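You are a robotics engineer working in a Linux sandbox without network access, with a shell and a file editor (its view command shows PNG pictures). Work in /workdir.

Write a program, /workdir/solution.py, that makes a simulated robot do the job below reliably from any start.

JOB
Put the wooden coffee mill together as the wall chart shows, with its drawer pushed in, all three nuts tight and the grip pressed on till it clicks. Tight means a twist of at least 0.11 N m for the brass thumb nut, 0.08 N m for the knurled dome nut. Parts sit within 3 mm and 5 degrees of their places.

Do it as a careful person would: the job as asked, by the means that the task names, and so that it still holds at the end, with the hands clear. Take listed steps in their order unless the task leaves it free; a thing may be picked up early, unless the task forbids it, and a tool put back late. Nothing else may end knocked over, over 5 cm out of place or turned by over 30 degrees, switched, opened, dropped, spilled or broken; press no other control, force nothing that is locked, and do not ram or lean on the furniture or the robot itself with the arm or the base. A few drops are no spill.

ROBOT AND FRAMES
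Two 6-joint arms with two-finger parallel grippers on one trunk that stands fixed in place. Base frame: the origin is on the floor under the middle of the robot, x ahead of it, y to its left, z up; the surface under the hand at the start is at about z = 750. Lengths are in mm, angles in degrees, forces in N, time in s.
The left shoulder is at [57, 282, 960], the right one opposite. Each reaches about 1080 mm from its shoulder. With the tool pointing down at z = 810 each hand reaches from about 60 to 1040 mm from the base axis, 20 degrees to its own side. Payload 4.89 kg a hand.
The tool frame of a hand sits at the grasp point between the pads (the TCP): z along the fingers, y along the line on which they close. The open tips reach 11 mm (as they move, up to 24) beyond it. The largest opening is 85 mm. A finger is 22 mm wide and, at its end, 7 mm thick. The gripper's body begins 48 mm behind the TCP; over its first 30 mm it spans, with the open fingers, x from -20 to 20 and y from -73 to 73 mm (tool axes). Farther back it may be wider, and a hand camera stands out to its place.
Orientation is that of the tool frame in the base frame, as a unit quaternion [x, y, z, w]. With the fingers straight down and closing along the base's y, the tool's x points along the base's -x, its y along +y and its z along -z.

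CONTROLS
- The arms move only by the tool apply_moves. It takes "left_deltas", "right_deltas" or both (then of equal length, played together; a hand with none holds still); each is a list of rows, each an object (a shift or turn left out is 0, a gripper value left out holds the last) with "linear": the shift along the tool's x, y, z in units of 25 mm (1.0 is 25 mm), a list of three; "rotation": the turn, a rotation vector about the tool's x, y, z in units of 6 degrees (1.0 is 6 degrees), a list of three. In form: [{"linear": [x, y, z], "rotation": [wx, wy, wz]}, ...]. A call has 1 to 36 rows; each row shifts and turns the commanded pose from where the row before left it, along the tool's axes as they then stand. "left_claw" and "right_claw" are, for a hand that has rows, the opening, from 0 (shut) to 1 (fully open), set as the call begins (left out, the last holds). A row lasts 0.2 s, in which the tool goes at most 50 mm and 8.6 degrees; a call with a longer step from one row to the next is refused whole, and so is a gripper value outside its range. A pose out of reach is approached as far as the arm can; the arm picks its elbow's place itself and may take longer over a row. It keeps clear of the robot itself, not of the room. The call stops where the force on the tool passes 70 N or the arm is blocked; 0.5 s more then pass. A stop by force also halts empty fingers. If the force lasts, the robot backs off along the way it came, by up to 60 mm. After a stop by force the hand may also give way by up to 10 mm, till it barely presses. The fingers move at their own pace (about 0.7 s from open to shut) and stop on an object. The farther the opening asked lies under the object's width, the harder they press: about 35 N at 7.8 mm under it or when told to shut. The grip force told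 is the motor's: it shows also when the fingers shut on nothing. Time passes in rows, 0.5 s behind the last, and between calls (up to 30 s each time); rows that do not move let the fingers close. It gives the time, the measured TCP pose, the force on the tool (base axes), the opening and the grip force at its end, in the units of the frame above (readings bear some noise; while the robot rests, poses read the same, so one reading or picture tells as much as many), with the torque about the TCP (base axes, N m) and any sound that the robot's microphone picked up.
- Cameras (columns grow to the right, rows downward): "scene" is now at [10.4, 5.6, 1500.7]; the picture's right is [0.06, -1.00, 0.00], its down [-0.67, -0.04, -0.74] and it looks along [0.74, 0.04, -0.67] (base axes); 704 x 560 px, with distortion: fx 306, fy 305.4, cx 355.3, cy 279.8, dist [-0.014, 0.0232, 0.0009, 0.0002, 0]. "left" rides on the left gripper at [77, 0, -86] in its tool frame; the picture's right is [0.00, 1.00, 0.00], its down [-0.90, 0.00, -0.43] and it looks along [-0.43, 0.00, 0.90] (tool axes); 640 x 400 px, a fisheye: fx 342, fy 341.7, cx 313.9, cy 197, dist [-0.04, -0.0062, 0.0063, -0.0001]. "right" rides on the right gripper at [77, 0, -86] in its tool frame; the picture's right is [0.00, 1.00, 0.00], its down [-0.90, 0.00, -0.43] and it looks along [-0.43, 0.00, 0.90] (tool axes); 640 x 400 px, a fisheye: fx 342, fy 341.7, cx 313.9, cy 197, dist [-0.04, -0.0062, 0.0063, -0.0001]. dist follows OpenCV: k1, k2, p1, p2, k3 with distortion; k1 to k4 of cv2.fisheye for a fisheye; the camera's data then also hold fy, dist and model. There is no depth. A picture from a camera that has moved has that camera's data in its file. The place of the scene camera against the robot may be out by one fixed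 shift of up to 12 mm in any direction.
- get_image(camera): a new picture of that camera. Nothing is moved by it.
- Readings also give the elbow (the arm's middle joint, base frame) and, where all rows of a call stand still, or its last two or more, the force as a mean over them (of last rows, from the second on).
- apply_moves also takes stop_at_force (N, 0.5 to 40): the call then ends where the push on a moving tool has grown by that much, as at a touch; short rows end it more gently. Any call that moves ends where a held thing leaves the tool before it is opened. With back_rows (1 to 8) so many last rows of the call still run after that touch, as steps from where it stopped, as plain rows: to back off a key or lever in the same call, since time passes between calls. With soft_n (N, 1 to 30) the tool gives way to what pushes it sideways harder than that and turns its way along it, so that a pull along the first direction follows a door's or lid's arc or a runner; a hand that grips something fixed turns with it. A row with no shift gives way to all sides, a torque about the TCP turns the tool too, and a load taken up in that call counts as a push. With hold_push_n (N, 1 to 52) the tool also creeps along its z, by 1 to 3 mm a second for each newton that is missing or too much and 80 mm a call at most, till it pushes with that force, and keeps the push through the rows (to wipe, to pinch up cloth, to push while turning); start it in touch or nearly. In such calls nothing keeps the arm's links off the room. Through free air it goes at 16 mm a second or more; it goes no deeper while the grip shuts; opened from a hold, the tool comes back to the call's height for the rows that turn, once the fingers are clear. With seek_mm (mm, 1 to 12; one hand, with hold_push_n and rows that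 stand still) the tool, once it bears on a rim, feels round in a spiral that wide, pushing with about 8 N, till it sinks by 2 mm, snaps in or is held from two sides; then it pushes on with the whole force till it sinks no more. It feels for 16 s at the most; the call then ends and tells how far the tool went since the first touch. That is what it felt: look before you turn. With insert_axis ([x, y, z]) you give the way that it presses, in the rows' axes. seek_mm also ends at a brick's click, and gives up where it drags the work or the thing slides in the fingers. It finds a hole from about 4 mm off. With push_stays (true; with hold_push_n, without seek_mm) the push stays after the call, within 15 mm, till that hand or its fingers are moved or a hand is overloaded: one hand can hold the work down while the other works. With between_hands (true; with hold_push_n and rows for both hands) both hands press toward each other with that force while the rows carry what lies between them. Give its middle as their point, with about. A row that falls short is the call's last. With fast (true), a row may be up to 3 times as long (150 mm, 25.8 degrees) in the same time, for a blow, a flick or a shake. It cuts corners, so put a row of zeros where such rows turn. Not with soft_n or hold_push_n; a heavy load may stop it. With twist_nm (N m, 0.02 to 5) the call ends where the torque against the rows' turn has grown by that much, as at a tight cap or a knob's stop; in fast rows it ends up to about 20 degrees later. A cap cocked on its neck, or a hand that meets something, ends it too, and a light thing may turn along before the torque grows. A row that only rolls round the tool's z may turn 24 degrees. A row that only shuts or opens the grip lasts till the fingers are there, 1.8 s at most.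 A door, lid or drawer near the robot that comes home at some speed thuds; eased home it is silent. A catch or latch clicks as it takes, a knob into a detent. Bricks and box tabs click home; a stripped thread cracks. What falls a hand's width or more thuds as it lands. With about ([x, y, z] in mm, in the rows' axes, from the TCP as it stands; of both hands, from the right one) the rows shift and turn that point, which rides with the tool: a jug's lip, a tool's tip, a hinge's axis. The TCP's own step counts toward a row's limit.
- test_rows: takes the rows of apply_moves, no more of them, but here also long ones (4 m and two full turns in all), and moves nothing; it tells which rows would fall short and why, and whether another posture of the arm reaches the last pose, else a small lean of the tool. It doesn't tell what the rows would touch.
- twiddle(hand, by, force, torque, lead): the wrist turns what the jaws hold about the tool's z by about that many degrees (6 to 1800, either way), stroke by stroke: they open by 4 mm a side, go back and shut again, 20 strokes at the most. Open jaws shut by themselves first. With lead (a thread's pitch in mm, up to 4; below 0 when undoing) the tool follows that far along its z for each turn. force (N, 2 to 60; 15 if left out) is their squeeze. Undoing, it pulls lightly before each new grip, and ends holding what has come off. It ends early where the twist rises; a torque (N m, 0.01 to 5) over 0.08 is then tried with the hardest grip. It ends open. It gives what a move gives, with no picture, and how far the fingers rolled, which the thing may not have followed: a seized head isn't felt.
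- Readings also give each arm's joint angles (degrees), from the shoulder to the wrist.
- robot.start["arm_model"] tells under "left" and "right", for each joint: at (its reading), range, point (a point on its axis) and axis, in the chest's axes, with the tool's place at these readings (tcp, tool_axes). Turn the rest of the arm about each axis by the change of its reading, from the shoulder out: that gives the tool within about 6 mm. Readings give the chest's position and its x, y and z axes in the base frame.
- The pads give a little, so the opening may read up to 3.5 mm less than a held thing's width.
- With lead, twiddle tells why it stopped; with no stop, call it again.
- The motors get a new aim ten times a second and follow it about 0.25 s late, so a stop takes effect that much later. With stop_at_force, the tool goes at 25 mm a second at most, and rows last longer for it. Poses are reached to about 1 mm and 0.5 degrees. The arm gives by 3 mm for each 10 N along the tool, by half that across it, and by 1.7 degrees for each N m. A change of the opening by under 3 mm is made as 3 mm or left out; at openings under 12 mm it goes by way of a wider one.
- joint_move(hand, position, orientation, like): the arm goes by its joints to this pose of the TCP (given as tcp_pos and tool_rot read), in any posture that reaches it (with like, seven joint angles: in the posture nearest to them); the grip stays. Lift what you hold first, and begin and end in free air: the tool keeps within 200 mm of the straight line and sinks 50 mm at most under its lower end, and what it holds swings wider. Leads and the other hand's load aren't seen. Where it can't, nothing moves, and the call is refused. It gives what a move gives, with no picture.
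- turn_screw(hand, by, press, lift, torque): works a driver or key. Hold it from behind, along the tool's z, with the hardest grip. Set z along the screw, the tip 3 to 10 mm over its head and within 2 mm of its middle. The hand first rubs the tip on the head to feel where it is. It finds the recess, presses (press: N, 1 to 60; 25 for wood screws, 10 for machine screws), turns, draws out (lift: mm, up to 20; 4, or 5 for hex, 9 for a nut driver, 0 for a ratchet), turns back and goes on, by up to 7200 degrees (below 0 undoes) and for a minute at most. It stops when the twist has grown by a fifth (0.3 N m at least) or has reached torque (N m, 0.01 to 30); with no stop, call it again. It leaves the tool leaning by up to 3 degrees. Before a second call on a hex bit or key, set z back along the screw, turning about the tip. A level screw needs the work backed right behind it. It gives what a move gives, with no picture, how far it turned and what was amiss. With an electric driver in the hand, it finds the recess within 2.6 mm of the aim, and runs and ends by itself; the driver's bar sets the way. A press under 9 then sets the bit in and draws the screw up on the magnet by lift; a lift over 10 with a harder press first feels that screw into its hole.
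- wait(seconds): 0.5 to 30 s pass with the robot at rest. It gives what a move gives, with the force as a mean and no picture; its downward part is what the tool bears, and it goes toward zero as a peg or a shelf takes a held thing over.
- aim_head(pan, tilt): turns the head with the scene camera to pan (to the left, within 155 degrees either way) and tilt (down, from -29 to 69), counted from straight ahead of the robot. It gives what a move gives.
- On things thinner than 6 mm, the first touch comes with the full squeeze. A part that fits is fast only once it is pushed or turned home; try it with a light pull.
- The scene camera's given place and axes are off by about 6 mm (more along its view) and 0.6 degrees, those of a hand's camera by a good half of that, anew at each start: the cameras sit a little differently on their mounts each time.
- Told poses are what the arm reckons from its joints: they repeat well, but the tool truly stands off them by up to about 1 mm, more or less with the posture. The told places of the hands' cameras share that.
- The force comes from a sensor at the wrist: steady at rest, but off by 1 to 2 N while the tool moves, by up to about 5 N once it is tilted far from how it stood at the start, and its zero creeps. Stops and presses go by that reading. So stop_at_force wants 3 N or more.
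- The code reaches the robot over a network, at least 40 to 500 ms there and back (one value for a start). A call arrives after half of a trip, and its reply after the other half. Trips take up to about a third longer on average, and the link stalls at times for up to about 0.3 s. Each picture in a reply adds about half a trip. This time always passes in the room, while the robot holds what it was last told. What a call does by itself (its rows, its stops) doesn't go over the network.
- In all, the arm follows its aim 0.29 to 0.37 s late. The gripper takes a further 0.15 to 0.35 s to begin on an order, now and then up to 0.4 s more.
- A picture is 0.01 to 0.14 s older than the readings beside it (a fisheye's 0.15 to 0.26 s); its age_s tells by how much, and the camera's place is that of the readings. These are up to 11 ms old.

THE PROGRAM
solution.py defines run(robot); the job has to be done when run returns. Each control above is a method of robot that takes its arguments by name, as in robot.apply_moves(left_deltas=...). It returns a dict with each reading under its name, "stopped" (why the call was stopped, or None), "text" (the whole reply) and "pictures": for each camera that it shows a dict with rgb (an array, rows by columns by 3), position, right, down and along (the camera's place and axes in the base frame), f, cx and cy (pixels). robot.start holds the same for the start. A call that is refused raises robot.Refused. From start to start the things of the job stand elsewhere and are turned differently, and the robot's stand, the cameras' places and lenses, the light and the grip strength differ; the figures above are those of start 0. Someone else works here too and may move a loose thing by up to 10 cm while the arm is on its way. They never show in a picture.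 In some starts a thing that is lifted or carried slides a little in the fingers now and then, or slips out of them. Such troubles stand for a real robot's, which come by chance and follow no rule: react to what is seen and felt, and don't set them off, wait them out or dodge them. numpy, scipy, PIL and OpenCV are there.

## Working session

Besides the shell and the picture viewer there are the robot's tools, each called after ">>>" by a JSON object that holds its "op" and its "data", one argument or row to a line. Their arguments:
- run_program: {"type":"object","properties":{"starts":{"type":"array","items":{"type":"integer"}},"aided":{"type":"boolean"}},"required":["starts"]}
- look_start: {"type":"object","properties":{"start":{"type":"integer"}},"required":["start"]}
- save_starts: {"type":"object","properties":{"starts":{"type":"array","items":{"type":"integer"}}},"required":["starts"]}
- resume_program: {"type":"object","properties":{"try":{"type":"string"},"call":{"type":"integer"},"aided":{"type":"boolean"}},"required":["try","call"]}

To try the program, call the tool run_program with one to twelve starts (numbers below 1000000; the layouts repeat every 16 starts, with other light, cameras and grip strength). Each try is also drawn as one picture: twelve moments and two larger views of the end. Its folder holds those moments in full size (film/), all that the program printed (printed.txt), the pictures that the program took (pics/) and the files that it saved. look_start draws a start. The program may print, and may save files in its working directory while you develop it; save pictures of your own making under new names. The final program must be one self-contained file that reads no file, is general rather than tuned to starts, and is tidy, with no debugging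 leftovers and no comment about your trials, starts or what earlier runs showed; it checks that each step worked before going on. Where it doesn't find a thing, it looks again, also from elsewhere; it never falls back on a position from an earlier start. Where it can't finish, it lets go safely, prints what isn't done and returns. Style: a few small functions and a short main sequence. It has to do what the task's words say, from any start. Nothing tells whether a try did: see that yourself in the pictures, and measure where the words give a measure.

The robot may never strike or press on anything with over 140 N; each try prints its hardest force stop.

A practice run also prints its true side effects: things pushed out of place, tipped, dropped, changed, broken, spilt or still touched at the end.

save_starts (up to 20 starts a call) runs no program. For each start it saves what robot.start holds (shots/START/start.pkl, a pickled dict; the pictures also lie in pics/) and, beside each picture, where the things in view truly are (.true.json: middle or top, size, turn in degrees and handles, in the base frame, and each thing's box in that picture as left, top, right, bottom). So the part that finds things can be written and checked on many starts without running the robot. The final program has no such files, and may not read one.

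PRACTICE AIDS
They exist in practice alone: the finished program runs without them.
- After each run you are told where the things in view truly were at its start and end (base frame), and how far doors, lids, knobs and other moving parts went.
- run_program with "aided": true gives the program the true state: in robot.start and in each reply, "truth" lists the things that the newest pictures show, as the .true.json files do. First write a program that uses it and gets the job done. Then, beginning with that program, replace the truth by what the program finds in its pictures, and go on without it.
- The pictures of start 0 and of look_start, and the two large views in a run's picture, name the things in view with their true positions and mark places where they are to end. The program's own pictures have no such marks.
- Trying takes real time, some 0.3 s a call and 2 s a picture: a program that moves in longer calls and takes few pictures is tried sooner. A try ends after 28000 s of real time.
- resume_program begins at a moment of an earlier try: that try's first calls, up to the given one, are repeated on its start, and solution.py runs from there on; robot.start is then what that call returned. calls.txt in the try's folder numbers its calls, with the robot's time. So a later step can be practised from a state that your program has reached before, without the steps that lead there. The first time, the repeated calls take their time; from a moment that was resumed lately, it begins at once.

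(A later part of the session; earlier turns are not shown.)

```bash
cd /workdir/dev; cat p1_geometry.py p2_vision.py
```

```text
from contextlib import suppress
from itertools import product

import cv2
import numpy as np
from scipy.spatial.transform import Rotation

# ---------------------------------------------------------------- poses (4 x 4, mm and degrees)

X, Y, Z = np.eye(3)


def shift(x=0., y=0., z=0.):
    T = np.eye(4)
    T[:3, 3] = x, y, z
    return T


def turn(x=0., y=0., z=0.):
    T = np.eye(4)
    T[:3, :3] = Rotation.from_rotvec([x, y, z], degrees=True).as_matrix()
    return T


def carry(T, points):
    return np.asarray(points, float) @ T[:3, :3].T + T[:3, 3]


def rotvec(T):
    return Rotation.from_matrix(T[:3, :3]).as_rotvec(degrees=True)


def heading(v):
    return np.degrees(np.arctan2(v[1], v[0]))


def lean(T):
    return np.degrees(np.arccos(np.clip(T[2, 2], -1, 1)))


def wrap(angle, period=360):
    return (angle + period / 2) % period - period / 2


def unit(v):
    return v / (np.linalg.norm(v, axis=-1, keepdims=True) + 1e-9)


inv, norm = np.linalg.inv, np.linalg.norm

# ---------------------------------------------------------------- solids


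def line(a, b, step):
    """Points on a straight edge, each with its direction."""
    a, b = np.asarray(a, float), np.asarray(b, float)
    n = max(1, int(norm(b - a) / step))
    return np.hstack([a + np.outer((np.arange(n) + .5) / n, b - a), np.tile(unit(b - a), (n, 1))])


def circle(x, y, z, r, step):
    a = np.linspace(0, 2 * np.pi, max(10, int(2 * np.pi * r / step)), endpoint=False)
    c, s = np.cos(a), np.sin(a)
    return np.column_stack([x + r * c, y + r * s, z + 0 * a, -s, c, 0 * a])


class Box:
    """A block between two corners, with upright bores (x, y, radius)."""

    def __init__(self, lo, hi, bores=(), place=np.eye(4)):
        self.lo, self.hi, self.bores, self.place = np.minimum(lo, hi), np.maximum(lo, hi), bores, place
        self.hull = carry(place, [[x, y, z] for x in (lo[0], hi[0]) for y in (lo[1], hi[1]) for z in (lo[2], hi[2])])
        self.back = inv(place)

    def holds(self, P):
        inside = ((P > self.lo + .1) & (P < self.hi - .1)).all(-1)
        for x, y, r in self.bores:
            inside &= np.hypot(P[..., 0] - x, P[..., 1] - y) > r + .1
        return inside

    def edges(self, eye, step):
        corners = carry(self.back, self.hull)
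        found = [line(corners[i], corners[i + d], step) for d in (1, 2, 4) for i in range(8) if not i & d]
        return np.vstack(found + [circle(x, y, self.hi[2], r, step / 2) for x, y, r in self.bores])


class Lathe:
    """A closed outline of (radius, height) corners, turned about the z axis."""

    def __init__(self, outline, place=np.eye(4)):
        self.outline, self.place, self.back = np.array(outline, float), place, inv(place)
        self.hull = carry(place, np.vstack([circle(0, 0, z, r, r / 4)[:, :3] for r, z in outline if r]))
        self.low = self.outline[:, 1].min() - 1
        cells = np.round((self.outline - [0, self.low]) * 10).astype(np.int32)
        section = cv2.fillPoly(np.zeros(cells.max(0)[::-1] + 10, np.uint8), [cells], 1)
        self.section = cv2.erode(section, np.ones((5, 5), np.uint8)).astype(bool)

    def holds(self, P):
        rows, columns = self.section.shape
        return self.section[np.clip((P[..., 2] - self.low) * 10 + .5, 0, rows - 1).astype(int),
                            np.minimum(np.hypot(P[..., 0], P[..., 1]) * 10 + .5, columns - 1).astype(int)]

    def edges(self, eye, step):
        """The sharp rims, and the outline of everything else."""
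        found, sides = [], unit(np.roll(self.outline, -1, 0) - self.outline)
        for (r, z), before, after in zip(self.outline, np.roll(sides, 1, 0), sides):
            if r:
                rim = circle(0, 0, z, r, step)
                sight = np.column_stack([rim[:, :2] @ eye[:2] / r - r, eye[2] - rim[:, 2]])
                grazed = (sight @ [before[1], -before[0]]) * (sight @ [after[1], -after[0]]) < 0
                found.append(rim[grazed | (before @ after < .83)])
        for (r0, z0), (r1, z1) in zip(self.outline, self.outline[1:]):
            if z1 > z0 + 1 and r0 and r1:
                graze = (r0 + (r1 - r0) / (z1 - z0) * (eye[2] - z0)) / (np.hypot(eye[0], eye[1]) + 1e-9)
                for a in np.arctan2(eye[1], eye[0]) + np.arccos(np.clip(graze, -1, 1)) * np.array([-1, 1]):
                    c, s = np.cos(a), np.sin(a)
                    found += [line([r0 * c, r0 * s, z0], [r1 * c, r1 * s, z1], step * .7)] * int(abs(graze) < 1)
        return np.vstack(found)


def tube(r, z0, z1, bore=0., place=np.eye(4)):
    return Lathe([(bore, z0), (r, z0), (r, z1), (bore, z1)], place)


class Shape:
    def __init__(self, *pieces):
        self.pieces = pieces
        self.hull = np.vstack([p.hull for p in pieces])
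        self.middle = (self.hull.min(0) + self.hull.max(0)) / 2
        self.radius = norm(self.hull - self.middle, axis=1).max()
        scatter = np.random.default_rng(0).uniform(self.hull.min(0), self.hull.max(0), (600, 3))
        self.core = scatter[self.holds(scatter)][:40]

    def holds(self, points):
        return np.any([p.holds(carry(p.back, points)) for p in self.pieces], 0)

    def hides(self, points, eye):
        """Which of the points cannot be seen from the eye (both in the shape's frame)."""
        way = unit(eye - points)
        near = ((self.middle - points) * way).sum(1)
        chord = self.radius ** 2 + near ** 2 - ((self.middle - points) ** 2).sum(1)
        maybe = (chord > 0) & (near + self.radius > 0)
        start = np.maximum(near[maybe] - np.sqrt(chord[maybe]), 0)
        end = np.minimum(near[maybe] + np.sqrt(chord[maybe]), norm(eye - points[maybe], axis=1))
        t = start[:, None] + np.outer(end - start, np.linspace(0, 1, 20 + int(self.radius * .6)) ** 1.6)
        probes = points[maybe, None] + t[..., None] * way[maybe, None]
        hidden = np.zeros(len(points), bool)
        hidden[maybe] = self.holds(probes).any(1)
        return hidden

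    def edges(self, T, eye, others=(), step=None):
        """The edge points (own frame) and their directions that show from the eye, past other (shape, pose)s."""
        own_eye, found = carry(inv(T), eye), []
        for p in self.pieces:
            e = p.edges(carry(p.back, own_eye), step or 1.2 + self.radius / 25)
            found.append(np.hstack([carry(p.place, e[:, :3]), e[:, 3:] @ p.place[:3, :3].T]))
        e = np.vstack(found)
        for shape, pose in ((self, T), *others):
            e = e[~shape.hides(carry(inv(pose) @ T, e[:, :3]), carry(inv(pose), eye))]
        return e[:, :3], e[:, 3:]

# ---------------------------------------------------------------- pictures

# Against the table's colour: log(red / green) and log(green / blue), their spreads, least and most brightness.
WOOD, COPPER, BRASS = (.39, .53, .14, .27, .03, 9), (.65, .68, .33, .28, .03, 9), (.27, 1., .11, .3, .03, 9)
BLACK, STEEL, WHITE = (.03, .08, .16, .2, -1, .3), (-.01, .07, .09, .11, .13, 9), (.01, .08, .06, .09, .5, 9)
GREEN, BARE = (-.1, .24, .11, .11, .03, 9), (0, .01, .06, .06, .3, 9)


class View:
    """A hand camera's picture, with the camera's pose and what stands in its way."""

    def __init__(self, picture, pose, white, blockers=()):
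        self.pose, self.eye, self.blockers = pose, pose[:3, 3], list(blockers)
        self.focal, self.centre = np.array([picture['f'], picture['fy']]), np.array([picture['cx'], picture['cy']])
        self.dist = np.r_[picture['dist'][::-1], 1]
        self.colour = cv2.GaussianBlur(picture['rgb'].astype(np.float32), (0, 0), .8) / white.astype(np.float32)
        self.tone = np.sqrt(self.colour + .04)
        self.size = np.array(self.colour.shape[1::-1])
        gx, gy = (cv2.Sobel(self.tone, -1, *d, scale=1 / 8) for d in ((1, 0), (0, 1)))
        self.noise = max(np.percentile(np.hypot(norm(gx, axis=2), norm(gy, axis=2)), 25), .0015)
        across = [norm(gx * np.cos(a) + gy * np.sin(a), axis=2) for a in np.arange(12) * np.pi / 12]
        ridges = [across[k] - 1.2 * across[k - 6] - .7 * cv2.GaussianBlur(across[k], (0, 0), 4) for k in range(12)]
        self.edginess = [self.strength(ridge).astype(np.float32) for ridge in ridges]
        self.spread = {}

    def strength(self, gradient):
        return np.clip((gradient - self.noise) / (.012 + 2 * self.noise), 0, 1)

    def project(self, points):
        q = (points - self.eye) @ self.pose[:3, :3]
        r = np.hypot(q[..., 0], q[..., 1]) + 1e-9
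        angle = np.arctan2(r, q[..., 2])
        return self.centre + self.focal * q[..., :2] * (angle * np.polyval(self.dist, angle ** 2) / r)[..., None]

    def shows(self, uv, margin=4):
        return (uv > margin).all(-1) & (uv < self.size - margin).all(-1) & (norm(uv - self.centre, axis=-1) < 335)

    def read(self, image, uv):
        flat = uv.reshape(len(uv), -1, 2).astype(np.float32)
        return cv2.remap(image, flat, None, cv2.INTER_LINEAR, borderMode=cv2.BORDER_REPLICATE).reshape(*uv.shape[:-1], -1)

    def cover(self, things):
        """Which pixels the (shape, pose)s cover."""
        mask = np.zeros(self.colour.shape[:2], np.uint8)
        for shape, T in things:
            for piece in shape.pieces:
                corners = carry(T, piece.hull)
                if ((corners - self.eye) @ self.pose[:3, 2]).min() > 0:
                    cv2.fillConvexPoly(mask, cv2.convexHull(self.project(corners).round().astype(np.int32)), 1)
        return mask

    def painted(self, paint, others=()):
        """How much each pixel looks like a paint; not a number where something known is in the way."""
        red, green, blue = np.moveaxis(np.log(self.colour + .03), 2, 0)
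        a, b, a_spread, b_spread, least, most = paint
        like = np.exp(-(((red - green - a) / a_spread) ** 2 + ((green - blue - b) / b_spread) ** 2) ** 2 / 2)
        like *= np.clip(np.minimum(self.colour[..., 1] - least, most - self.colour[..., 1]) / .08 + .5, 0, 1)
        like[cv2.dilate(self.cover([*self.blockers, *others]), np.ones((3, 3))) > 0] = np.nan
        return like.astype(np.float32)

    def pick(self, image, points):
        """The image's values where the points show; not a number where they do not."""
        uv = self.project(points)
        u, v = np.moveaxis(np.clip(uv + .5, 0, self.size - 1).astype(int), -1, 0)
        return np.where(self.shows(uv), image[v, u], np.nan)

    def outline(self, shape, T, others=(), step=None):
        """Edge points of a shape that should show: own coordinates, pixels and normals in the picture."""
        points, ways = shape.edges(T, self.eye, (*self.blockers, *others), step)
        uv = self.project(carry(T, points))
        normals = unit(self.project(carry(T, points + .1 * ways)) - uv)[:, ::-1] * [1, -1]
        keep = self.shows(uv)
        return points[keep], uv[keep], normals[keep]

    def support(self, uv, normals, slack):
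        """Mean edge strength under outlines (..., n, 2), each point allowed to be off by slack pixels."""
        if slack not in self.spread:
            kernel = cv2.getStructuringElement(cv2.MORPH_ELLIPSE, (2 * slack + 1,) * 2)
            self.spread[slack] = np.stack([cv2.GaussianBlur(cv2.dilate(e, kernel), (0, 0), .3 + slack / 2)
                                           for e in self.edginess])
        way = np.round(np.arctan2(normals[..., 1], normals[..., 0]) * 12 / np.pi).astype(int) % 12
        u, v = np.moveaxis(np.clip(uv + .5, 0, self.size - 1).astype(int), -1, 0)
        return self.spread[slack][way, v, u].mean(-1)

    def snap(self, uv, normals, reach):
        """How far along its normal each point has to go to lie on an edge, and how clear that edge is."""
        offsets = np.arange(-reach - .75, reach + .8, .25)
        across = uv[:, None] + offsets[:, None] * normals[:, None]
        tone = sum(self.read(self.tone, across + k * normals[:, None, ::-1] * [1, -1]) for k in (-1, 0, 1)) / 3
        slope, offsets = norm(tone[:, 4:] - tone[:, :-4], axis=2), offsets[2:-2]
        peak = (slope[:, 1:-1] >= slope[:, :-2]) & (slope[:, 1:-1] >= slope[:, 2:])
        merit = peak * np.sqrt(slope[:, 1:-1]) * np.exp(-.7 * (offsets[1:-1] / reach) ** 2)
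        rows, best = np.arange(len(uv)), merit.argmax(1)
        return offsets[best + 1], self.strength(slope[rows, best + 1]) * peak[rows, best]


def nudge(T, q, frame):
    """The pose T after a shift q[:3] and a turn q[3:] in the given frame."""
    return frame @ shift(*q[:3]) @ turn(*q[3:]) @ inv(frame) @ T


def fit(shape, T, views, give, axes=np.eye(4), pivot=None, others=(), expected=None, reaches=(5, 3, 2, 1.5)):
    """Pulls a pose onto the edges in the views; returns it and the share of its edges that were seen.

    give: how far the pose may differ from the expected one, along and about the axes (0 holds it)."""
    expected, give = T if expected is None else expected, np.array(give, float)
    frame = axes.copy()
    frame[:3, 3] = carry(expected, shape.middle if pivot is None else pivot)
    off = inv(frame) @ T @ inv(expected) @ frame
    q, free = np.r_[off[:3, 3], rotvec(off)], np.flatnonzero(give)
    for reach in reaches:
        seen = [(view, *view.outline(shape, nudge(expected, q, frame), others)) for view in views]
        seen = [(view, points, uv, normals, *view.snap(uv, normals, reach)) for view, points, uv, normals in seen
                if len(points) > 5]
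        if not seen:
            return T, 0.

        def misses(q):
            pose = nudge(expected, q, frame)
            return np.concatenate([((view.project(carry(pose, points)) - uv) * normals).sum(1) - gone
                                   for view, points, uv, normals, gone, _ in seen])

        clear = np.concatenate([s[5] for s in seen])
        miss = misses(q)
        slopes = np.column_stack([(misses(q + .01 * np.eye(6)[k]) - miss) / .01 * give[k] for k in free])
        step = np.zeros(len(free))
        for scale in (1, .5, .3, .3, .3):
            weight = clear / (1 + ((miss + slopes @ step) / (scale * reach)) ** 2) ** 2 * min(1, 150 / len(clear))
            step = -np.linalg.solve(slopes.T * weight @ slopes + np.eye(len(free)),
                                    slopes.T * weight @ miss + q[free] / give[free])
        q[free] += step * give[free]
    return nudge(expected, q, frame), float(np.mean(clear * np.exp(-((miss + slopes @ step) / 1.2) ** 2)))


def grid(*axes):
    return np.stack(np.meshgrid(*axes, indexing='ij'), -1).reshape(-1, len(axes))


def span(half, step):
    return np.arange(-int(half / step), int(half / step) + 1) * step


def best_shift(shape, T, views, shifts, slack, others=()):
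    """The best supported among shifted copies of a pose, and its support."""
    total, count = np.zeros(len(shifts)), 0
    for view in views:
        points, _, normals = view.outline(shape, T, others, 1.5 + shape.radius / 12)
        if len(points) > 5:
            total += view.support(view.project(carry(T, points) + shifts[:, None]), normals, slack) * len(points)
            count += len(points)
    return shift(*shifts[total.argmax()]) @ T, total.max() / max(count, 1)


def best_place(shape, T, views, half, turns, others=()):
    """The best supported pose within half a width of T, turned about the upright by one of the angles."""
    middle = shift(*carry(T, shape.middle))
    shifts = grid(*[span(half, max(1., half / 12))] * 2, [0])
    return max((best_shift(shape, nudge(T, [0, 0, 0, 0, 0, a], middle), views, shifts, 2, others) for a in turns),
               key=lambda one: one[1])[0]
```

```bash
cd /workdir/dev; cat p3_parts.py p4_hand.py
```

```text
# ---------------------------------------------------------------- the mill and its parts (origin: middle of the underside)

TABLE, TRAY, RIM = 750., 754., 762.
POST = 49.

BODY = Shape(Box([-60, -60, 78], [60, 60, 85.7], [(0, 0, 21.7)]), Box([-60.5, -60.5, 2], [60.5, 60.5, 11]),
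             Box([-55, 44.5, 11], [55, 55, 78]), Box([-55, -44.5, 11], [55, -55, 78]),
             Box([-55, -44.5, 48], [-44, 44.5, 78]), Box([44, -44.5, 11], [55, 44.5, 78]),
             tube(3, 85, 140, place=shift(y=POST)), tube(3, 85, 140, place=shift(y=-POST)))
DRAWER = Shape(Box([-8, -46.75, 0], [0, 46.75, 38.5]), Box([0, 37.5, 0], [92.5, 42.6, 34.5]),
               Box([0, -37.5, 0], [92.5, -42.6, 34.5]), Box([87.5, -37.5, 0], [92.5, 37.5, 34.5]),
               Box([0, -37.5, 0], [87.5, 37.5, 4]),
               Lathe([(0, 0), (3.5, 0), (3.5, 11), (7.5, 12), (7.5, 19), (0, 19)], shift(-8, 0, 19.3) @ turn(y=-90)))
SPINDLE = Shape(Lathe([(0, 0), (4, 0), (4, 13), (15.75, 13), (15.75, 15), (7.75, 37), (0, 37)]), tube(6, 36, 79),
                tube(4, 78, 119))
RING = Shape(Lathe([(17, 0), (21, 0), (21, 12), (27, 12), (27, 21), (15, 21), (10.75, 14)]))
HOPPER = Shape(Lathe([(28, 0), (30, 0), (30, 13), (39.75, 26.5), (39.75, 38), (37.5, 38), (37.5, 27.5), (23.75, 12.75),
                      (16.5, 12.75), (16.5, 10.5), (28, 10.5)]))
BRIDGE = Shape(Box([-59.5, -11, 0], [59.5, 11, 8], [(0, 0, 6.1), (POST, 0, 3.2), (-POST, 0, 3.2)]))
THUMB_NUT = Shape(Lathe([(3, 0), (7, 0), (7, 5), (10.3, 5), (10.3, 14), (3, 14)]))
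SPACER = Shape(tube(8, 0, 12, 4.3))
WHEEL = Shape(tube(14.7, 0, 8.7, 4.1))
CRANK = Shape(tube(10, 0, 8.7, 4.1), Box([8, -5.75, 0], [62, 5.75, 8.25]), tube(8.75, 0, 8.7, place=shift(68)),
              tube(3.5, 8.7, 22, place=shift(68)))
DOME_NUT = Shape(Lathe([(0, 0), (10.7, 0), (10.7, 12.5), (9, 16), (6.5, 18.7), (3, 20), (0, 20)]))
GRIP = Shape(Lathe([(4, 0), (9, 0), (9, 10), (13.3, 17.3), (13.3, 26.8), (9.75, 30.5), (5, 33), (0, 33), (0, 14), (4, 14)]))
RIBS = Shape(Box([-38, -12, -7], [-32, 12, 0]), Box([32, -12, -7], [38, 12, 0]))
SOCKET = Shape(tube(7.5, 0, 13, 4.2))


class Part:
    """A loose part, and where it is: by itself (pose), on the mill (fitted, in the mill's frame) or neither.

    seat: its place on the mill; snug, proud: how far above that its close fit begins, and it may be let go.
    band, width, spots: the heights between which it is held, its width there, and where that is (x, y, drawback).
    lies: the (tilt, lift)s in which it can rest, the usual one first; twins: the turns that leave it the same."""

    def __init__(self, name, shape, paint, seat=None, snug=0, band=None, width=0, lies=((0, 0),), twins=range(0, 360, 15),
                 spots=((0, 0, 0),), proud=0., pitch=0.):
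        self.name, self.shape, self.paint, self.seat, self.snug, self.proud = name, shape, paint, seat, snug, proud
        self.band, self.width, self.spots, self.lies, self.pitch = band, width, spots, lies, pitch
        self.twins, self.round = np.array([turn(z=a) for a in twins]), len(twins) > 2
        self.pose = self.fitted = None

    def resting(self, tilt, lift=0):
        """Its poses at one tilt on the ground, with its middle over the origin."""
        T = turn(y=tilt) @ shift(*-self.shape.middle)
        T = shift(z=lift - carry(T, self.shape.hull)[:, 2].min()) @ T
        step = (360 if tilt % 180 == 0 else 20) if self.round else 10
        return [turn(z=yaw) @ T for yaw in range(0, 360 if self.round else 360 // len(self.twins), step)]

    def give(self, T):
        """How far a guess at its pose may be corrected."""
        if 5 < lean(T) < 175:
            return [4, 4, 1, 6, 6, 8]
        return [4, 4, 0, 0, 0, 0 if self.round else 8]


def mill_parts():
    """The parts in the order of the wall chart."""
    any_way = (0, 0), (180, 0), (90, 0)
    return [Part('drawer', DRAWER, WOOD, shift(-54.5, 0, 11), 0, (20, 34.5), 5, twins=[0], spots=[(25, -40, 0), (25, 40, 0)]),
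            Part('spindle', SPINDLE, STEEL, shift(z=54), 13, (58, 79), 12, ((0, 0), (96.5, 0))),
            Part('grinding ring', RING, STEEL, shift(z=74), 12, (12, 21), 54, any_way[:2], proud=2.5),
            Part('hopper', HOPPER, COPPER, shift(z=86), 10, (26.5, 38), 79.5, ((0, 0), (180, 0), (70, 0))),
            Part('bridge', BRIDGE, BLACK, shift(z=124) @ turn(z=-90), 17, (0, 8), 22, ((0, 7), (0, 0)), [0, 180],
                 spots=[(0, 0, 0), (-14, 0, 4), (14, 0, 4), (-26, 0, 7), (26, 0, 7)]),
            Part('left thumb nut', THUMB_NUT, BRASS, shift(0, POST, 132), 8, (5, 14), 20.6, any_way, proud=5.5, pitch=1.),
            Part('right thumb nut', THUMB_NUT, BRASS, shift(0, -POST, 132), 8, (5, 14), 20.6, any_way, proud=5.5, pitch=1.),
            Part('spacer', SPACER, WHITE, shift(z=134), 39, (0, 12), 16, ((0, 0), (90, 0))),
            Part('setting wheel', WHEEL, STEEL, shift(z=146), 27, (0, 8.7), 29.4),
            Part('crank', CRANK, BLACK, shift(z=155) @ turn(z=-15), 18, (0, 8.25), 11.5, twins=[0],
                 spots=[(24, 0, 0), (36, 0, 1), (46, 0, 6)]),
            Part('dome nut', DOME_NUT, STEEL, shift(z=164), 10, (0, 12.5), 21.4, ((0, 0), (90, 0)), proud=8.7, pitch=1.25),
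            Part('grip', GRIP, WOOD, None, 14, (17.3, 26.8), 26.6, ((90, 0), (76, 0), (0, 0), (180, 0)), proud=8.)]

# ---------------------------------------------------------------- the hands

DOWN = turn(y=180)
OPEN = 85.


def tool(yaw, tilt=0., roll=0.):
    """Fingers down, tilted towards the heading yaw; the camera rides on the other side."""
    return turn(z=yaw) @ turn(y=-tilt) @ turn(x=roll) @ DOWN


def fingertip(gap):
    """How far the fingers reach beyond the TCP."""
    return np.sqrt(57 ** 2 - (gap / 2 - 5.7) ** 2) - 32.7


def mirrored(boxes):
    return Shape(*[Box(np.multiply(lo, [1, s, 1]), np.multiply(hi, [1, s, 1])) for lo, hi in boxes for s in (-1, 1)])


def finger_boxes(gap):
    g, tip = gap / 2, fingertip(gap)
    return [([-11, g, tip - 40], [11, g + 7.5, tip]), ([-13, g + 5, tip - 50], [13, g + 14, tip - 18]),
            ([-20, g, tip - 62], [20, g + 34, tip - 38])]


class PadEdges(Shape):
    """The edges of the open pads that the hand's own camera sees."""

    def __init__(self):
        self.middle, self.radius = np.zeros(3), 50
        ends = [((-11, 42.55, -24.5), (-11, 42.55, 9)), ((-9, 42.55, 11), (9, 42.55, 11)), ((11, 43.7, -24.5), (11, 43.7, 9)),
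                ((11, 50.05, -24.5), (11, 50.05, 1)), ((11, 44.55, -26.5), (11, 48.55, -26.5))]
        self.lines = np.vstack([line(*np.multiply(pair, [1, s, 1]), 1.) for pair in ends for s in (-1, 1)])

    def edges(self, T, eye, others=(), step=None):
        return self.lines[:, :3], self.lines[:, 3:]


def between(a, b, pace):
    """Poses from a to b, one for each row. The yaw never passes the back, where the wrist would run out."""
    ends = [np.r_[T[:3, 3], Rotation.from_matrix((T @ DOWN)[:3, :3]).as_euler('ZYX', degrees=True)] for T in (a, b)]
    way = ends[1] - ends[0]
    n = int(max(norm(way[:3]) / pace, norm(way[3:]) / min(7.5, pace))) + 1
    return [shift(*q[:3]) @ tool(q[3], -q[4], q[5]) for q in ends[0] + np.outer(np.arange(1, n + 1) / n, way)]


class Mishap(Exception):
    """A step went wrong in a way that another try may mend."""


class Hand:
    """One arm with its camera. load is the part that it holds, held that part's pose in the tool frame."""

    def __init__(self, robot, side):
        self.robot, self.side, self.outward = robot, side, 1 if side == 'left' else -1
        self.load, self.held, self.heard = None, None, ''
        self.note(robot.start)
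        self.aim = self.home = self.pose
        self.calibrate(robot.start['pictures'][side])

    def note(self, reply):
        self.pose = shift(*reply[self.side + '_tcp_pos'])
        self.pose[:3, :3] = Rotation.from_quat(reply[self.side + '_tool_rot']).as_matrix()
        self.gap, self.force = reply[self.side + '_finger_gap'], np.array(reply[self.side + '_force'])
        self.heard += ' '.join(line for line in reply['text'].splitlines() if 'heard' in line)
        return reply

    def calibrate(self, picture):
        """Finds how the camera really sits on the hand from where the open pads show."""
        told = shift(*picture['position'])
        told[:3, :3] = Rotation.from_matrix(np.column_stack([picture[k] for k in ('right', 'down', 'along')])).as_matrix()
        told = inv(self.pose) @ told
        ahead = picture['rgb'][:200, 120:520].reshape(-1, 3)
        self.white = np.median(ahead[ahead.min(1) > np.percentile(ahead.min(1), 40)], 0)
        pads, views = PadEdges(), [View(picture, told, self.white)]
        T, _ = best_shift(pads, np.eye(4), views, grid(span(8, 1), span(8, 1), span(16, 1.5)) @ told[:3, :3].T, 2)
        T, _ = fit(pads, T, views, [4, 4, 6, .3, .3, .3], told, told[:3, 3], expected=np.eye(4))
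        self.mount = inv(T) @ told

    def look(self):
        picture = self.robot.get_image(camera=self.side)['pictures'][self.side]
        return View(picture, self.pose @ self.mount, self.white, [(mirrored(finger_boxes(self.gap)), self.pose)])

    def stretch(self, T):
        """How far the arm has to stretch for a pose, as a share of its length."""
        x, y, z = np.moveaxis(T[..., :3, 3] - 242 * T[..., :3, 2] - [60, 420 * self.outward, 960], -1, 0)
        out = np.sqrt(np.maximum(x ** 2 + y ** 2 - 134 ** 2, 0))
        bearing = np.arctan2(y, x) + self.outward * np.arctan2(134, out)
        pitch = np.arctan2(T[..., 0, 2] * np.cos(bearing) + T[..., 1, 2] * np.sin(bearing), -T[..., 2, 2])
        return np.hypot(out - 100 * np.cos(pitch), z - 100 * np.sin(pitch)) / 817

    def within_reach(self, T):
        """The pose, drawn in towards the shoulder as far as need be."""
        while self.stretch(T) > .985:
            T = shift(*5 * unit([60, 420 * self.outward, 960] - T[:3, 3])) @ T
        return T

    def move(self, *goals, pace=45., gap=None, **options):
        """Goes through the poses; tells whether the hand got to the last one unhindered."""
        path = [self.aim]
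        for goal in goals:
            path += between(path[-1], goal, pace)
        if gap is not None:
            options[self.side + '_claw'] = float(np.clip(gap / OPEN, 0, 1))
        for first in range(0, len(path) - 1, 36):
            piece = path[first:first + 37]
            steps = [inv(a) @ b for a, b in zip(piece, piece[1:])]
            options[self.side + '_deltas'] = [{'linear': (s[:3, 3] / 25).tolist(), 'rotation': (rotvec(s) / 6).tolist()}
                                              for s in steps]
            self.reply = self.note(self.robot.apply_moves(**options))
            self.aim = min(piece, key=lambda T: norm((T - self.pose)[:3, 3])) if self.reply['stopped'] else piece[-1]
            short = (self.pose - self.aim)[:3, 3]
            if norm(short) > .7:
                self.aim = shift(*short) @ self.aim
            if norm(rotvec(inv(self.aim) @ self.pose)) > 1.5:
                self.aim = self.pose
            if self.load and self.gap < self.load.width - min(4.5, self.load.width / 2):
                part = self.give_up_load()
                raise Mishap(f'the {part.name} slipped out of the fingers')
            if self.reply['stopped'] or norm(short) > 8:
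                return False
        return True

    def fingers(self, gap):
        self.move(self.aim, gap=gap)

    def twiddle(self, **options):
        """Turns what is between the fingers, then rolls the open hand back to where it began; returns the report."""
        before = self.reply[self.side + '_joint angles'][-1]
        reply = self.note(self.robot.twiddle(hand=self.side, **options))
        back = (reply[self.side + '_joint angles'][-1] - before) * self.outward
        rows = [{'rotation': [0, 0, back / 6 / (abs(back) // 20 + 1)]}] * int(abs(back) // 20 + 1)
        self.reply = self.note(self.robot.apply_moves(**{self.side + '_deltas': rows}))
        self.aim = self.pose
        return reply['text']

    def give_up_load(self):
        part, self.load = self.load, None
        part.pose = self.pose @ self.held
        return part
```

```bash
cd /workdir/dev; cat p5_search.py p6_bench.py p7_plan.py
```

```text
# ---------------------------------------------------------------- finding things


def paint_share(view, paint, points):
    """The mean likeness of the points (..., n, 3) that show, marked down where few of them do."""
    like = view.pick(paint, points)
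    return np.nansum(like, -1) / np.maximum(np.isfinite(like).sum(-1), .6 * points.shape[-2])


def sweep(shape, view, paint, cells, rests):
    """Tries the resting poses on all the cells; yields the best guess of each tile and pose, with its merit."""
    slack = 2 if shape.radius < 45 else 3
    about = cv2.blur(np.nan_to_num(paint), (int(shape.radius),) * 2)
    cells = cells[view.pick(about, cells + carry(rests[0], shape.middle)) > .1]
    tiles = (cells[:, :2] // 50) @ [1, 1000]
    for tile in np.unique(tiles):
        for T in rests:
            here = cells[tiles == tile]
            share = paint_share(view, paint, here[:, None] + carry(T, shape.core[:20]))
            here, share = here[share > .4], share[share > .4]
            if len(here):
                points, _, normals = view.outline(shape, shift(*here.mean(0)) @ T, step=2 + shape.radius / 10)
                if len(points) > 12:
                    uv = view.project(carry(T, points) + here[:, None])
                    merit = (view.support(uv, normals, slack) - .4 * view.support(uv, normals[:, ::-1] * [1, -1], slack)) * share ** .5
                    yield merit.max(), shift(*here[merit.argmax()]) @ T


def standing_out(view, paint, shape, T):
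    """How well a shape is filled with its paint and set off from calm surroundings in the picture."""
    cover, free = view.cover([(shape, T)]), np.isfinite(paint)
    inside = (cover > 0) & free
    around = (cv2.dilate(cover, np.ones((21, 21))) > cv2.dilate(cover, np.ones((7, 7)))) & free
    if min(inside.sum(), around.sum()) < 30:
        return 0.
    calm = 1 - np.max([edges[around] for edges in view.edginess], 0).mean()
    tones, beside = (view.tone[where][::1 + where.sum() // 150] for where in (inside, around))
    off = tones[:, None] - beside
    alike = abs(off.mean(2)) + 4 * norm(off - off.mean(2, keepdims=True), axis=2) < .07
    distinct = 1 - np.minimum(alike.mean(1) * 6, 1).mean()
    return paint_share(view, paint, carry(T, shape.core)) * calm * (.2 + .8 * distinct) * min(1, 1.3 * inside.sum() / cover.sum())


def shows_bore(view, T):
    """How clearly an upright spacer's bore shows dark in its top, which tells it from the gleam on the dome nut."""
    mouth, top = (view.read(view.colour, view.project(carry(T, circle(0, 0, 12, r, 1)[:, :3]))).mean() for r in (1.5, 6.2))
    return np.clip(1.5 - 1.2 * mouth / top, .3, 1)


def judge(part, T, views, paints, others):
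    """Fits a guess to the two views that show it best; returns the pose and a score from 0 to 1."""
    shape, core, scores = part.shape, carry(T, part.shape.core), []
    worth = {view: np.isfinite(view.pick(paints[view], core)).mean() / norm(view.eye - core[0]) for view in views}
    best = [view for view in sorted(views, key=worth.get)[-2:] if worth[view] >= .6 * max(worth.values())]
    give = np.array(part.give(T))
    T = best_place(shape, T, best, 3 + shape.radius / 25, span(give[5], 150 / shape.radius), others)
    for view in best:
        T, score = fit(shape, T, [view], give, others=others)
        if shape is SPACER and lean(T) < 5:
            score *= shows_bore(view, T)
        scores.append(score * standing_out(view, paints[view], shape, T) ** .5)
    return T, np.mean(scores)


def search(part, views, cells, others, rests, hunches=()):
    """Looks for a part on the cells; returns (pose, score from 0 to 1)s, the likeliest first."""
    paints, tries = {view: view.painted(part.paint, others) for view in views}, [(T, 1.15) for T in hunches]
    for view in views:
        guesses = sorted(sweep(part.shape, view, paints[view], cells, rests), key=lambda guess: -guess[0])
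        tries += [(T, 1) for merit, T in guesses[:4] if merit > .6 * guesses[0][0]]
    found = [(T, score * trust) for guess, trust in tries for T, score in [judge(part, guess, views, paints, others)]]
    return sorted(found + [(None, 0.)], key=lambda one: -one[1])


def find_tray(view):
    """The green tray in front of a camera, as its shape and pose."""
    cells = grid(span(250, 1), span(250, 1), [RIM - 2]) + [view.eye[0] + 130, view.eye[1], 0]
    green = (view.pick(view.painted(GREEN), cells) > .5).reshape(501, 501).astype(np.uint8)
    green = cv2.morphologyEx(cv2.morphologyEx(green, cv2.MORPH_OPEN, np.ones((3, 3))), cv2.MORPH_CLOSE, np.ones((13, 13)))
    blobs = cv2.findContours(green.T.copy(), cv2.RETR_EXTERNAL, cv2.CHAIN_APPROX_SIMPLE)[0]
    for blob in sorted(blobs, key=cv2.contourArea)[-1:]:
        middle, size, angle = cv2.minAreaRect(blob)
        if min(size) > 100:
            x, y = np.array(size) / 2
            rims = [Box([s * (x - 3.5), -y, 0], [s * x, y, RIM - TABLE]) for s in (-1, 1)]
            rims += [Box([-x, s * (y - 3.5), 0], [x, s * y, RIM - TABLE]) for s in (-1, 1)]
            return Shape(Box([-x, -y, 0], [x, y, TRAY - TABLE]), *rims), shift(*(cells[0, :2] + middle), TABLE) @ turn(z=angle)

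# ---------------------------------------------------------------- what stands where

SURE, LIKELY = .4, .25


class Bench:
    """The hands and all that is known of the table. Fitted parts go with the mill."""

    def __init__(self, robot):
        self.hands = self.left, self.right = Hand(robot, 'left'), Hand(robot, 'right')
        self.mill, self.parts = Part('body', BODY, WOOD, twins=[0]), mill_parts()
        self.trays, self.stands, self.bumps, self.first_views, self.middle = [], [], [], [], None

    def things(self, *but):
        """The (shape, pose)s of the mill and of the parts that are not in a hand."""
        found = [(part, part.pose if part.fitted is None else self.mill.pose @ part.fitted)
                 for part in (self.mill, *self.parts)]
        return [(part.shape, T) for part, T in found if T is not None and part not in but]

    def on_tray(self, points):
        inside = np.zeros(len(points), bool)
        for shape, T in self.trays:
            inside |= (abs(carry(inv(T), points)[:, :2]) < shape.hull.max(0)[:2]).all(1)
        return inside

    def known_ground(self, points):
        """Which points lie on, between or before the trays, where no stray things stand."""
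        (left, _), (right, _) = corners = [(carry(T, shape.hull), T) for shape, T in self.trays]
        far = np.where(points[..., 1] > left[:, 1].min(), left[:, 0].max(), right[:, 0].max())
        front = min(left[:, 0].min(), right[:, 0].min())
        within = (points[..., 1] < left[:, 1].max()) & (points[..., 1] > right[:, 1].min()) & (points[..., 0] < far)
        return within | (points[..., 0] < front - 10)

    def laid_out(self, points):
        """Which points lie where the parts are laid out: on the trays, or on the table before the mill."""
        ahead = points[:, 0] - self.middle[0, 3]
        return self.on_tray(points) | self.known_ground(points) & (ahead < -65) & (ahead > -240) & (abs(points[:, 1] - self.middle[1, 3]) < 290)

    def cells(self, centre, half, step):
        """Points on the ground round a centre."""
        points = grid(span(half, step), span(half, step), [TABLE]) + [*centre[:2], 0]
        points[self.on_tray(points), 2] = TRAY
        return points

    def nearer_hand(self, T):
        return self.left if T[1, 3] > self.mill.pose[1, 3] else self.right

    def other(self, hand):
        return self.right if hand is self.left else self.left

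    def parking(self, hand):
        """Where a hand waits out of the way, with its camera on the mill."""
        return shift(*self.mill.pose[:3, 3]) @ turn(z=-55 * hand.outward) @ shift(-260, 0, 230) @ tool(0, 38)

    def find_mill(self, views, centre, half, yaws=span(30, 7.5), others=()):
        rests = [turn(z=yaw) for yaw in yaws]
        T, score = search(self.mill, views, grid(span(half, 5), span(half, 5), [TABLE]) + [*centre[:2], 0], others, rests)[0]
        if score > LIKELY:
            self.mill.pose = T
        return score > LIKELY

    def refit_mill(self, view, others):
        """The mill's pose in a view, where it was or pushed a little way from there, and a score from 0 to 1."""
        def fit_from(guess):
            T, score = fit(BODY, guess, [view], [3, 3, 0, 0, 0, 3], others=others)
            return T, score * min(1, len(view.outline(BODY, T, others)[0]) / 30)

        T, score = fit_from(self.mill.pose)
        if score < .55:
            pushed = fit_from(best_place(BODY, self.mill.pose, [view], 24, span(8, 2), others))
            if pushed[1] > score + .1:
                return pushed
        return T, score

    def check_mill(self, hand, view):
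        """Corrects the mill's pose by a view of this hand; tells whether it stood where it was thought to."""
        load = [(hand.load.shape, hand.pose @ hand.held)] if hand.load else []
        was, others = self.mill.pose, self.things(self.mill) + load
        T, score = self.refit_mill(view, others)
        if score < SURE:
            second = self.other(hand).look()
            T, score = self.refit_mill(second, others)
            T = was if norm((T - was)[:3, 3]) < 4 else T
        if score >= SURE:
            self.mill.pose = T
        elif not self.find_mill([view, second], was[:3, 3], 130, heading(was[:3, 0]) + span(45, 7.5), load):
            raise Mishap('the mill is not where it was')
        return norm((self.mill.pose - was)[:3, 3]) < 6

    def find(self, part, views, cells, need, lies=None, hunches=()):
        """Looks for a loose part, passing over look-alikes that have been there from the beginning."""
        rests = [T for lie in lies or part.lies for T in part.resting(*lie)]
        found = search(part, views, cells, self.things(part), rests, hunches)[:3]
        T, score = max(((T, score - (score > need and self.fixture(part, T))) for T, score in found), key=lambda one: one[1])
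        if score > need:
            part.pose = T
        return score > need

    def fixture(self, part, T):
        """How well a pose away from where the parts were laid out fits the first views, too."""
        if self.laid_out(carry(T, [part.shape.middle]))[0]:
            return 0.
        return judge(part, T, self.first_views, {view: view.painted(part.paint) for view in self.first_views}, [])[1]

    def free_spot(self, hand, part):
        """A bare place before the tray on this hand's side, well away from other things."""
        shape, T = self.trays[hand is self.right]
        spots = grid(span(40, 20), span(80, 20), [TABLE]) + [carry(T, shape.hull)[:, 0].min() - 100, T[1, 3] + 60 * hand.outward, 0]
        patches = spots[:, None] + grid(span(40, 5), span(40, 5), [0])
        bare = np.fmax.reduce([view.pick(view.painted(BARE), patches) for view in self.first_views])
        room = np.min([norm(spots - carry(T, shape.middle), axis=1) - shape.radius for shape, T in self.things(part)], 0)
        merit = 20 * (bare > .3).mean(1) + np.minimum(room, 80) / 20 - norm(spots - spots.mean(0), axis=1) / 200
        return shift(*spots[merit.argmax()])

# ---------------------------------------------------------------- choosing how to hold a part

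TOO_HARD = 60


def opening(part):
    return min(OPEN, part.width + 9)


def hand_points(part):
    """Points on those faces of the hand that can point down, as it opens and shuts on a part."""
    inner, outer, tip = part.width / 2, opening(part) / 2, fingertip(part.width)
    boxes = [([-11, inner, tip - 20], [11, outer + 7.5, tip], 4), ([-13, inner, tip - 40], [13, outer + 14, tip - 18], 6),
             ([-20, inner, -60], [20, outer + 34, tip - 38], 7), ([-20, 0, -78], [20, min(73, outer + 45), -48], 6),
             ([-42, 0, -160], [42, 45, -78], 14), ([20, 0, -120], [100, 22, -76], 8), ([-60, 0, -300], [60, 70, -160], 35)]
    found = []
    for lo, hi, step in boxes:
        points = grid(*[np.linspace(a, b, int((b - a) / step) + 2) for a, b in zip(lo, hi)])
        found.append(points[(points[:, 0] == lo[0]) | (points[:, 0] == hi[0]) | (points[:, 2] == hi[2])])
    return np.vstack(found + [points * [1, -1, 1] for points in found])


def relief(things, corner):
    """How high the things stand, on a millimetre grid that begins at the corner."""
    heights = np.full((700, 700), TABLE, np.float32)
    hulls = [carry(T, piece.hull) for shape, T in things for piece in shape.pieces]
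    for hull in sorted(hulls, key=lambda hull: hull[:, 2].max()):
        cv2.fillConvexPoly(heights, cv2.convexHull((hull[:, :2] - corner).round().astype(np.int32)), hull[:, 2].max())
    return heights


def strange_ground(bench, corner):
    """A relief that stands in for the stray things beside and behind the trays."""
    unknown = ~bench.known_ground(grid(np.arange(700), np.arange(700)) + corner).reshape(700, 700).T
    return cv2.erode(unknown.astype(np.uint8), np.ones((21, 21))) * (TABLE + 100)


def sunk(points, poses, layers, corner):
    """How deep the points lie in each of the reliefs, at each of the poses."""
    placed = points @ poses[:, :3, :3].transpose(0, 2, 1) + poses[:, None, :3, 3]
    cell = np.clip(placed[..., :2] - corner + .5, 0, 699).astype(int) @ [1, 700]
    return np.array([(layer.ravel()[cell] - placed[..., 2]).max(1) for layer in layers])


def hindrance(bench, hand, part, poses):
    """What speaks against coming straight down to each of the tool poses with this part."""
    flat = poses.reshape(-1, 4, 4)
    yaw, leaning = wrap(heading(flat[:, :3, 1].T) - 90), np.degrees(np.arccos(np.clip(-flat[:, 2, 2], -1, 1)))
    cost = leaning / 25 + np.maximum(leaning - 45, 0) / 8 + abs(yaw + 45 * hand.outward) / 200 + 30 * flat[:, 2, 1] ** 2
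    stretch, gaze = hand.stretch(shift(z=70) @ flat), flat[:, 2, :3] @ hand.mount[:3, 2]
    cost += 100 * np.maximum(stretch - .95, 0) + 12 * np.maximum(gaze + .45, 0)
    room = norm((flat @ shift(z=-242) - bench.parking(bench.other(hand)) @ shift(z=-100))[:, :3, 3], axis=1)
    cost[(stretch > .99) | (room < 210) | (abs(yaw) > 140) | (leaning > 68) | (abs(flat[:, 2, 1]) > .52)] = np.inf
    corner, points = flat[0, :2, 3] - 350, hand_points(part)
    heights = relief(bench.things(part) + bench.trays + bench.stands + bench.bumps, corner)
    layers = [cv2.dilate(heights, cv2.getStructuringElement(cv2.MORPH_ELLIPSE, (2 * wide + 1,) * 2)) + up
              for wide, up in ((1, .5), (2, 1), (4, 1.5), (8, 2.5))] + [strange_ground(bench, corner)]
    for some in np.array_split(np.flatnonzero(np.isfinite(cost)), 30):
        cost[some] += [200, 10, 3, 1, 8] @ np.clip(sunk(points, flat[some], layers, corner) / 1.5, 0, 1)
    return cost.reshape(poses.shape[:-2])


def holds(part):
    """Tool poses in a part's frame that grasp it, and how poor a grasp each one is."""
    (low, high), tip = part.band, fingertip(part.width)
    yaws, tilts = (0, 180)[:1 + (len(part.twins) < 2)], (0, 15, -15, 25, -25, 35, -35, 45, -45, 60, -60, 90, -90, 135, -135)
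    found, cost = [], []
    depths = np.arange(-4, (high - low) / 2 + 6, 1.2)
    for (x, y, drawback), yaw, tilt, aside, deep in product(part.spots, yaws, tilts, (0, -6, 6), depths):
        hold = shift(x, y, (low + high) / 2) @ tool(yaw, tilt) @ shift(aside, 0, deep - tip)
        touch = carry(inv(hold), grid([x], [y], np.linspace(low, high, 20)))
        overlap = (high - low) * np.clip(np.minimum(11 - abs(touch[:, 0]), tip - touch[:, 2]) / 6, 0, 1).mean()
        if overlap > .7:
            found.append(hold)
            cost.append(10 / overlap + abs(aside) / 4 + deep / 30 + drawback)
    return np.array(found), np.array(cost)


def level(part):
    """A part's pose; a round one is spun about its axis till its y axis is level."""
    T = part.pose
    return shift(*T[:3, 3]) @ turn(z=heading(T[:3, 2]) * (1 < lean(T) < 179)) @ turn(y=lean(T)) if part.round else T


def plan_grasp(bench, hand, part, targets):
    """The best tool pose to take a part in, so that it can be set down at one of the targets, and its cost."""
    grips, cost = holds(part)
    picks = level(part) @ part.twins[:, None] @ grips
    cost = cost + hindrance(bench, hand, part, picks) + (2 - picks[..., :3, 1] @ hand.aim[:3, 1]) / 4
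    usable = np.flatnonzero(cost.min(0) < TOO_HARD)
    if not len(usable):
        return None, np.inf
    puts = hindrance(bench, hand, part, np.array(targets)[:, None] @ grips[usable])
    picks, cost = picks[:, usable], cost[:, usable] + puts.min(0)
    return picks.reshape(-1, 4, 4)[cost.argmin()], cost.min()
```

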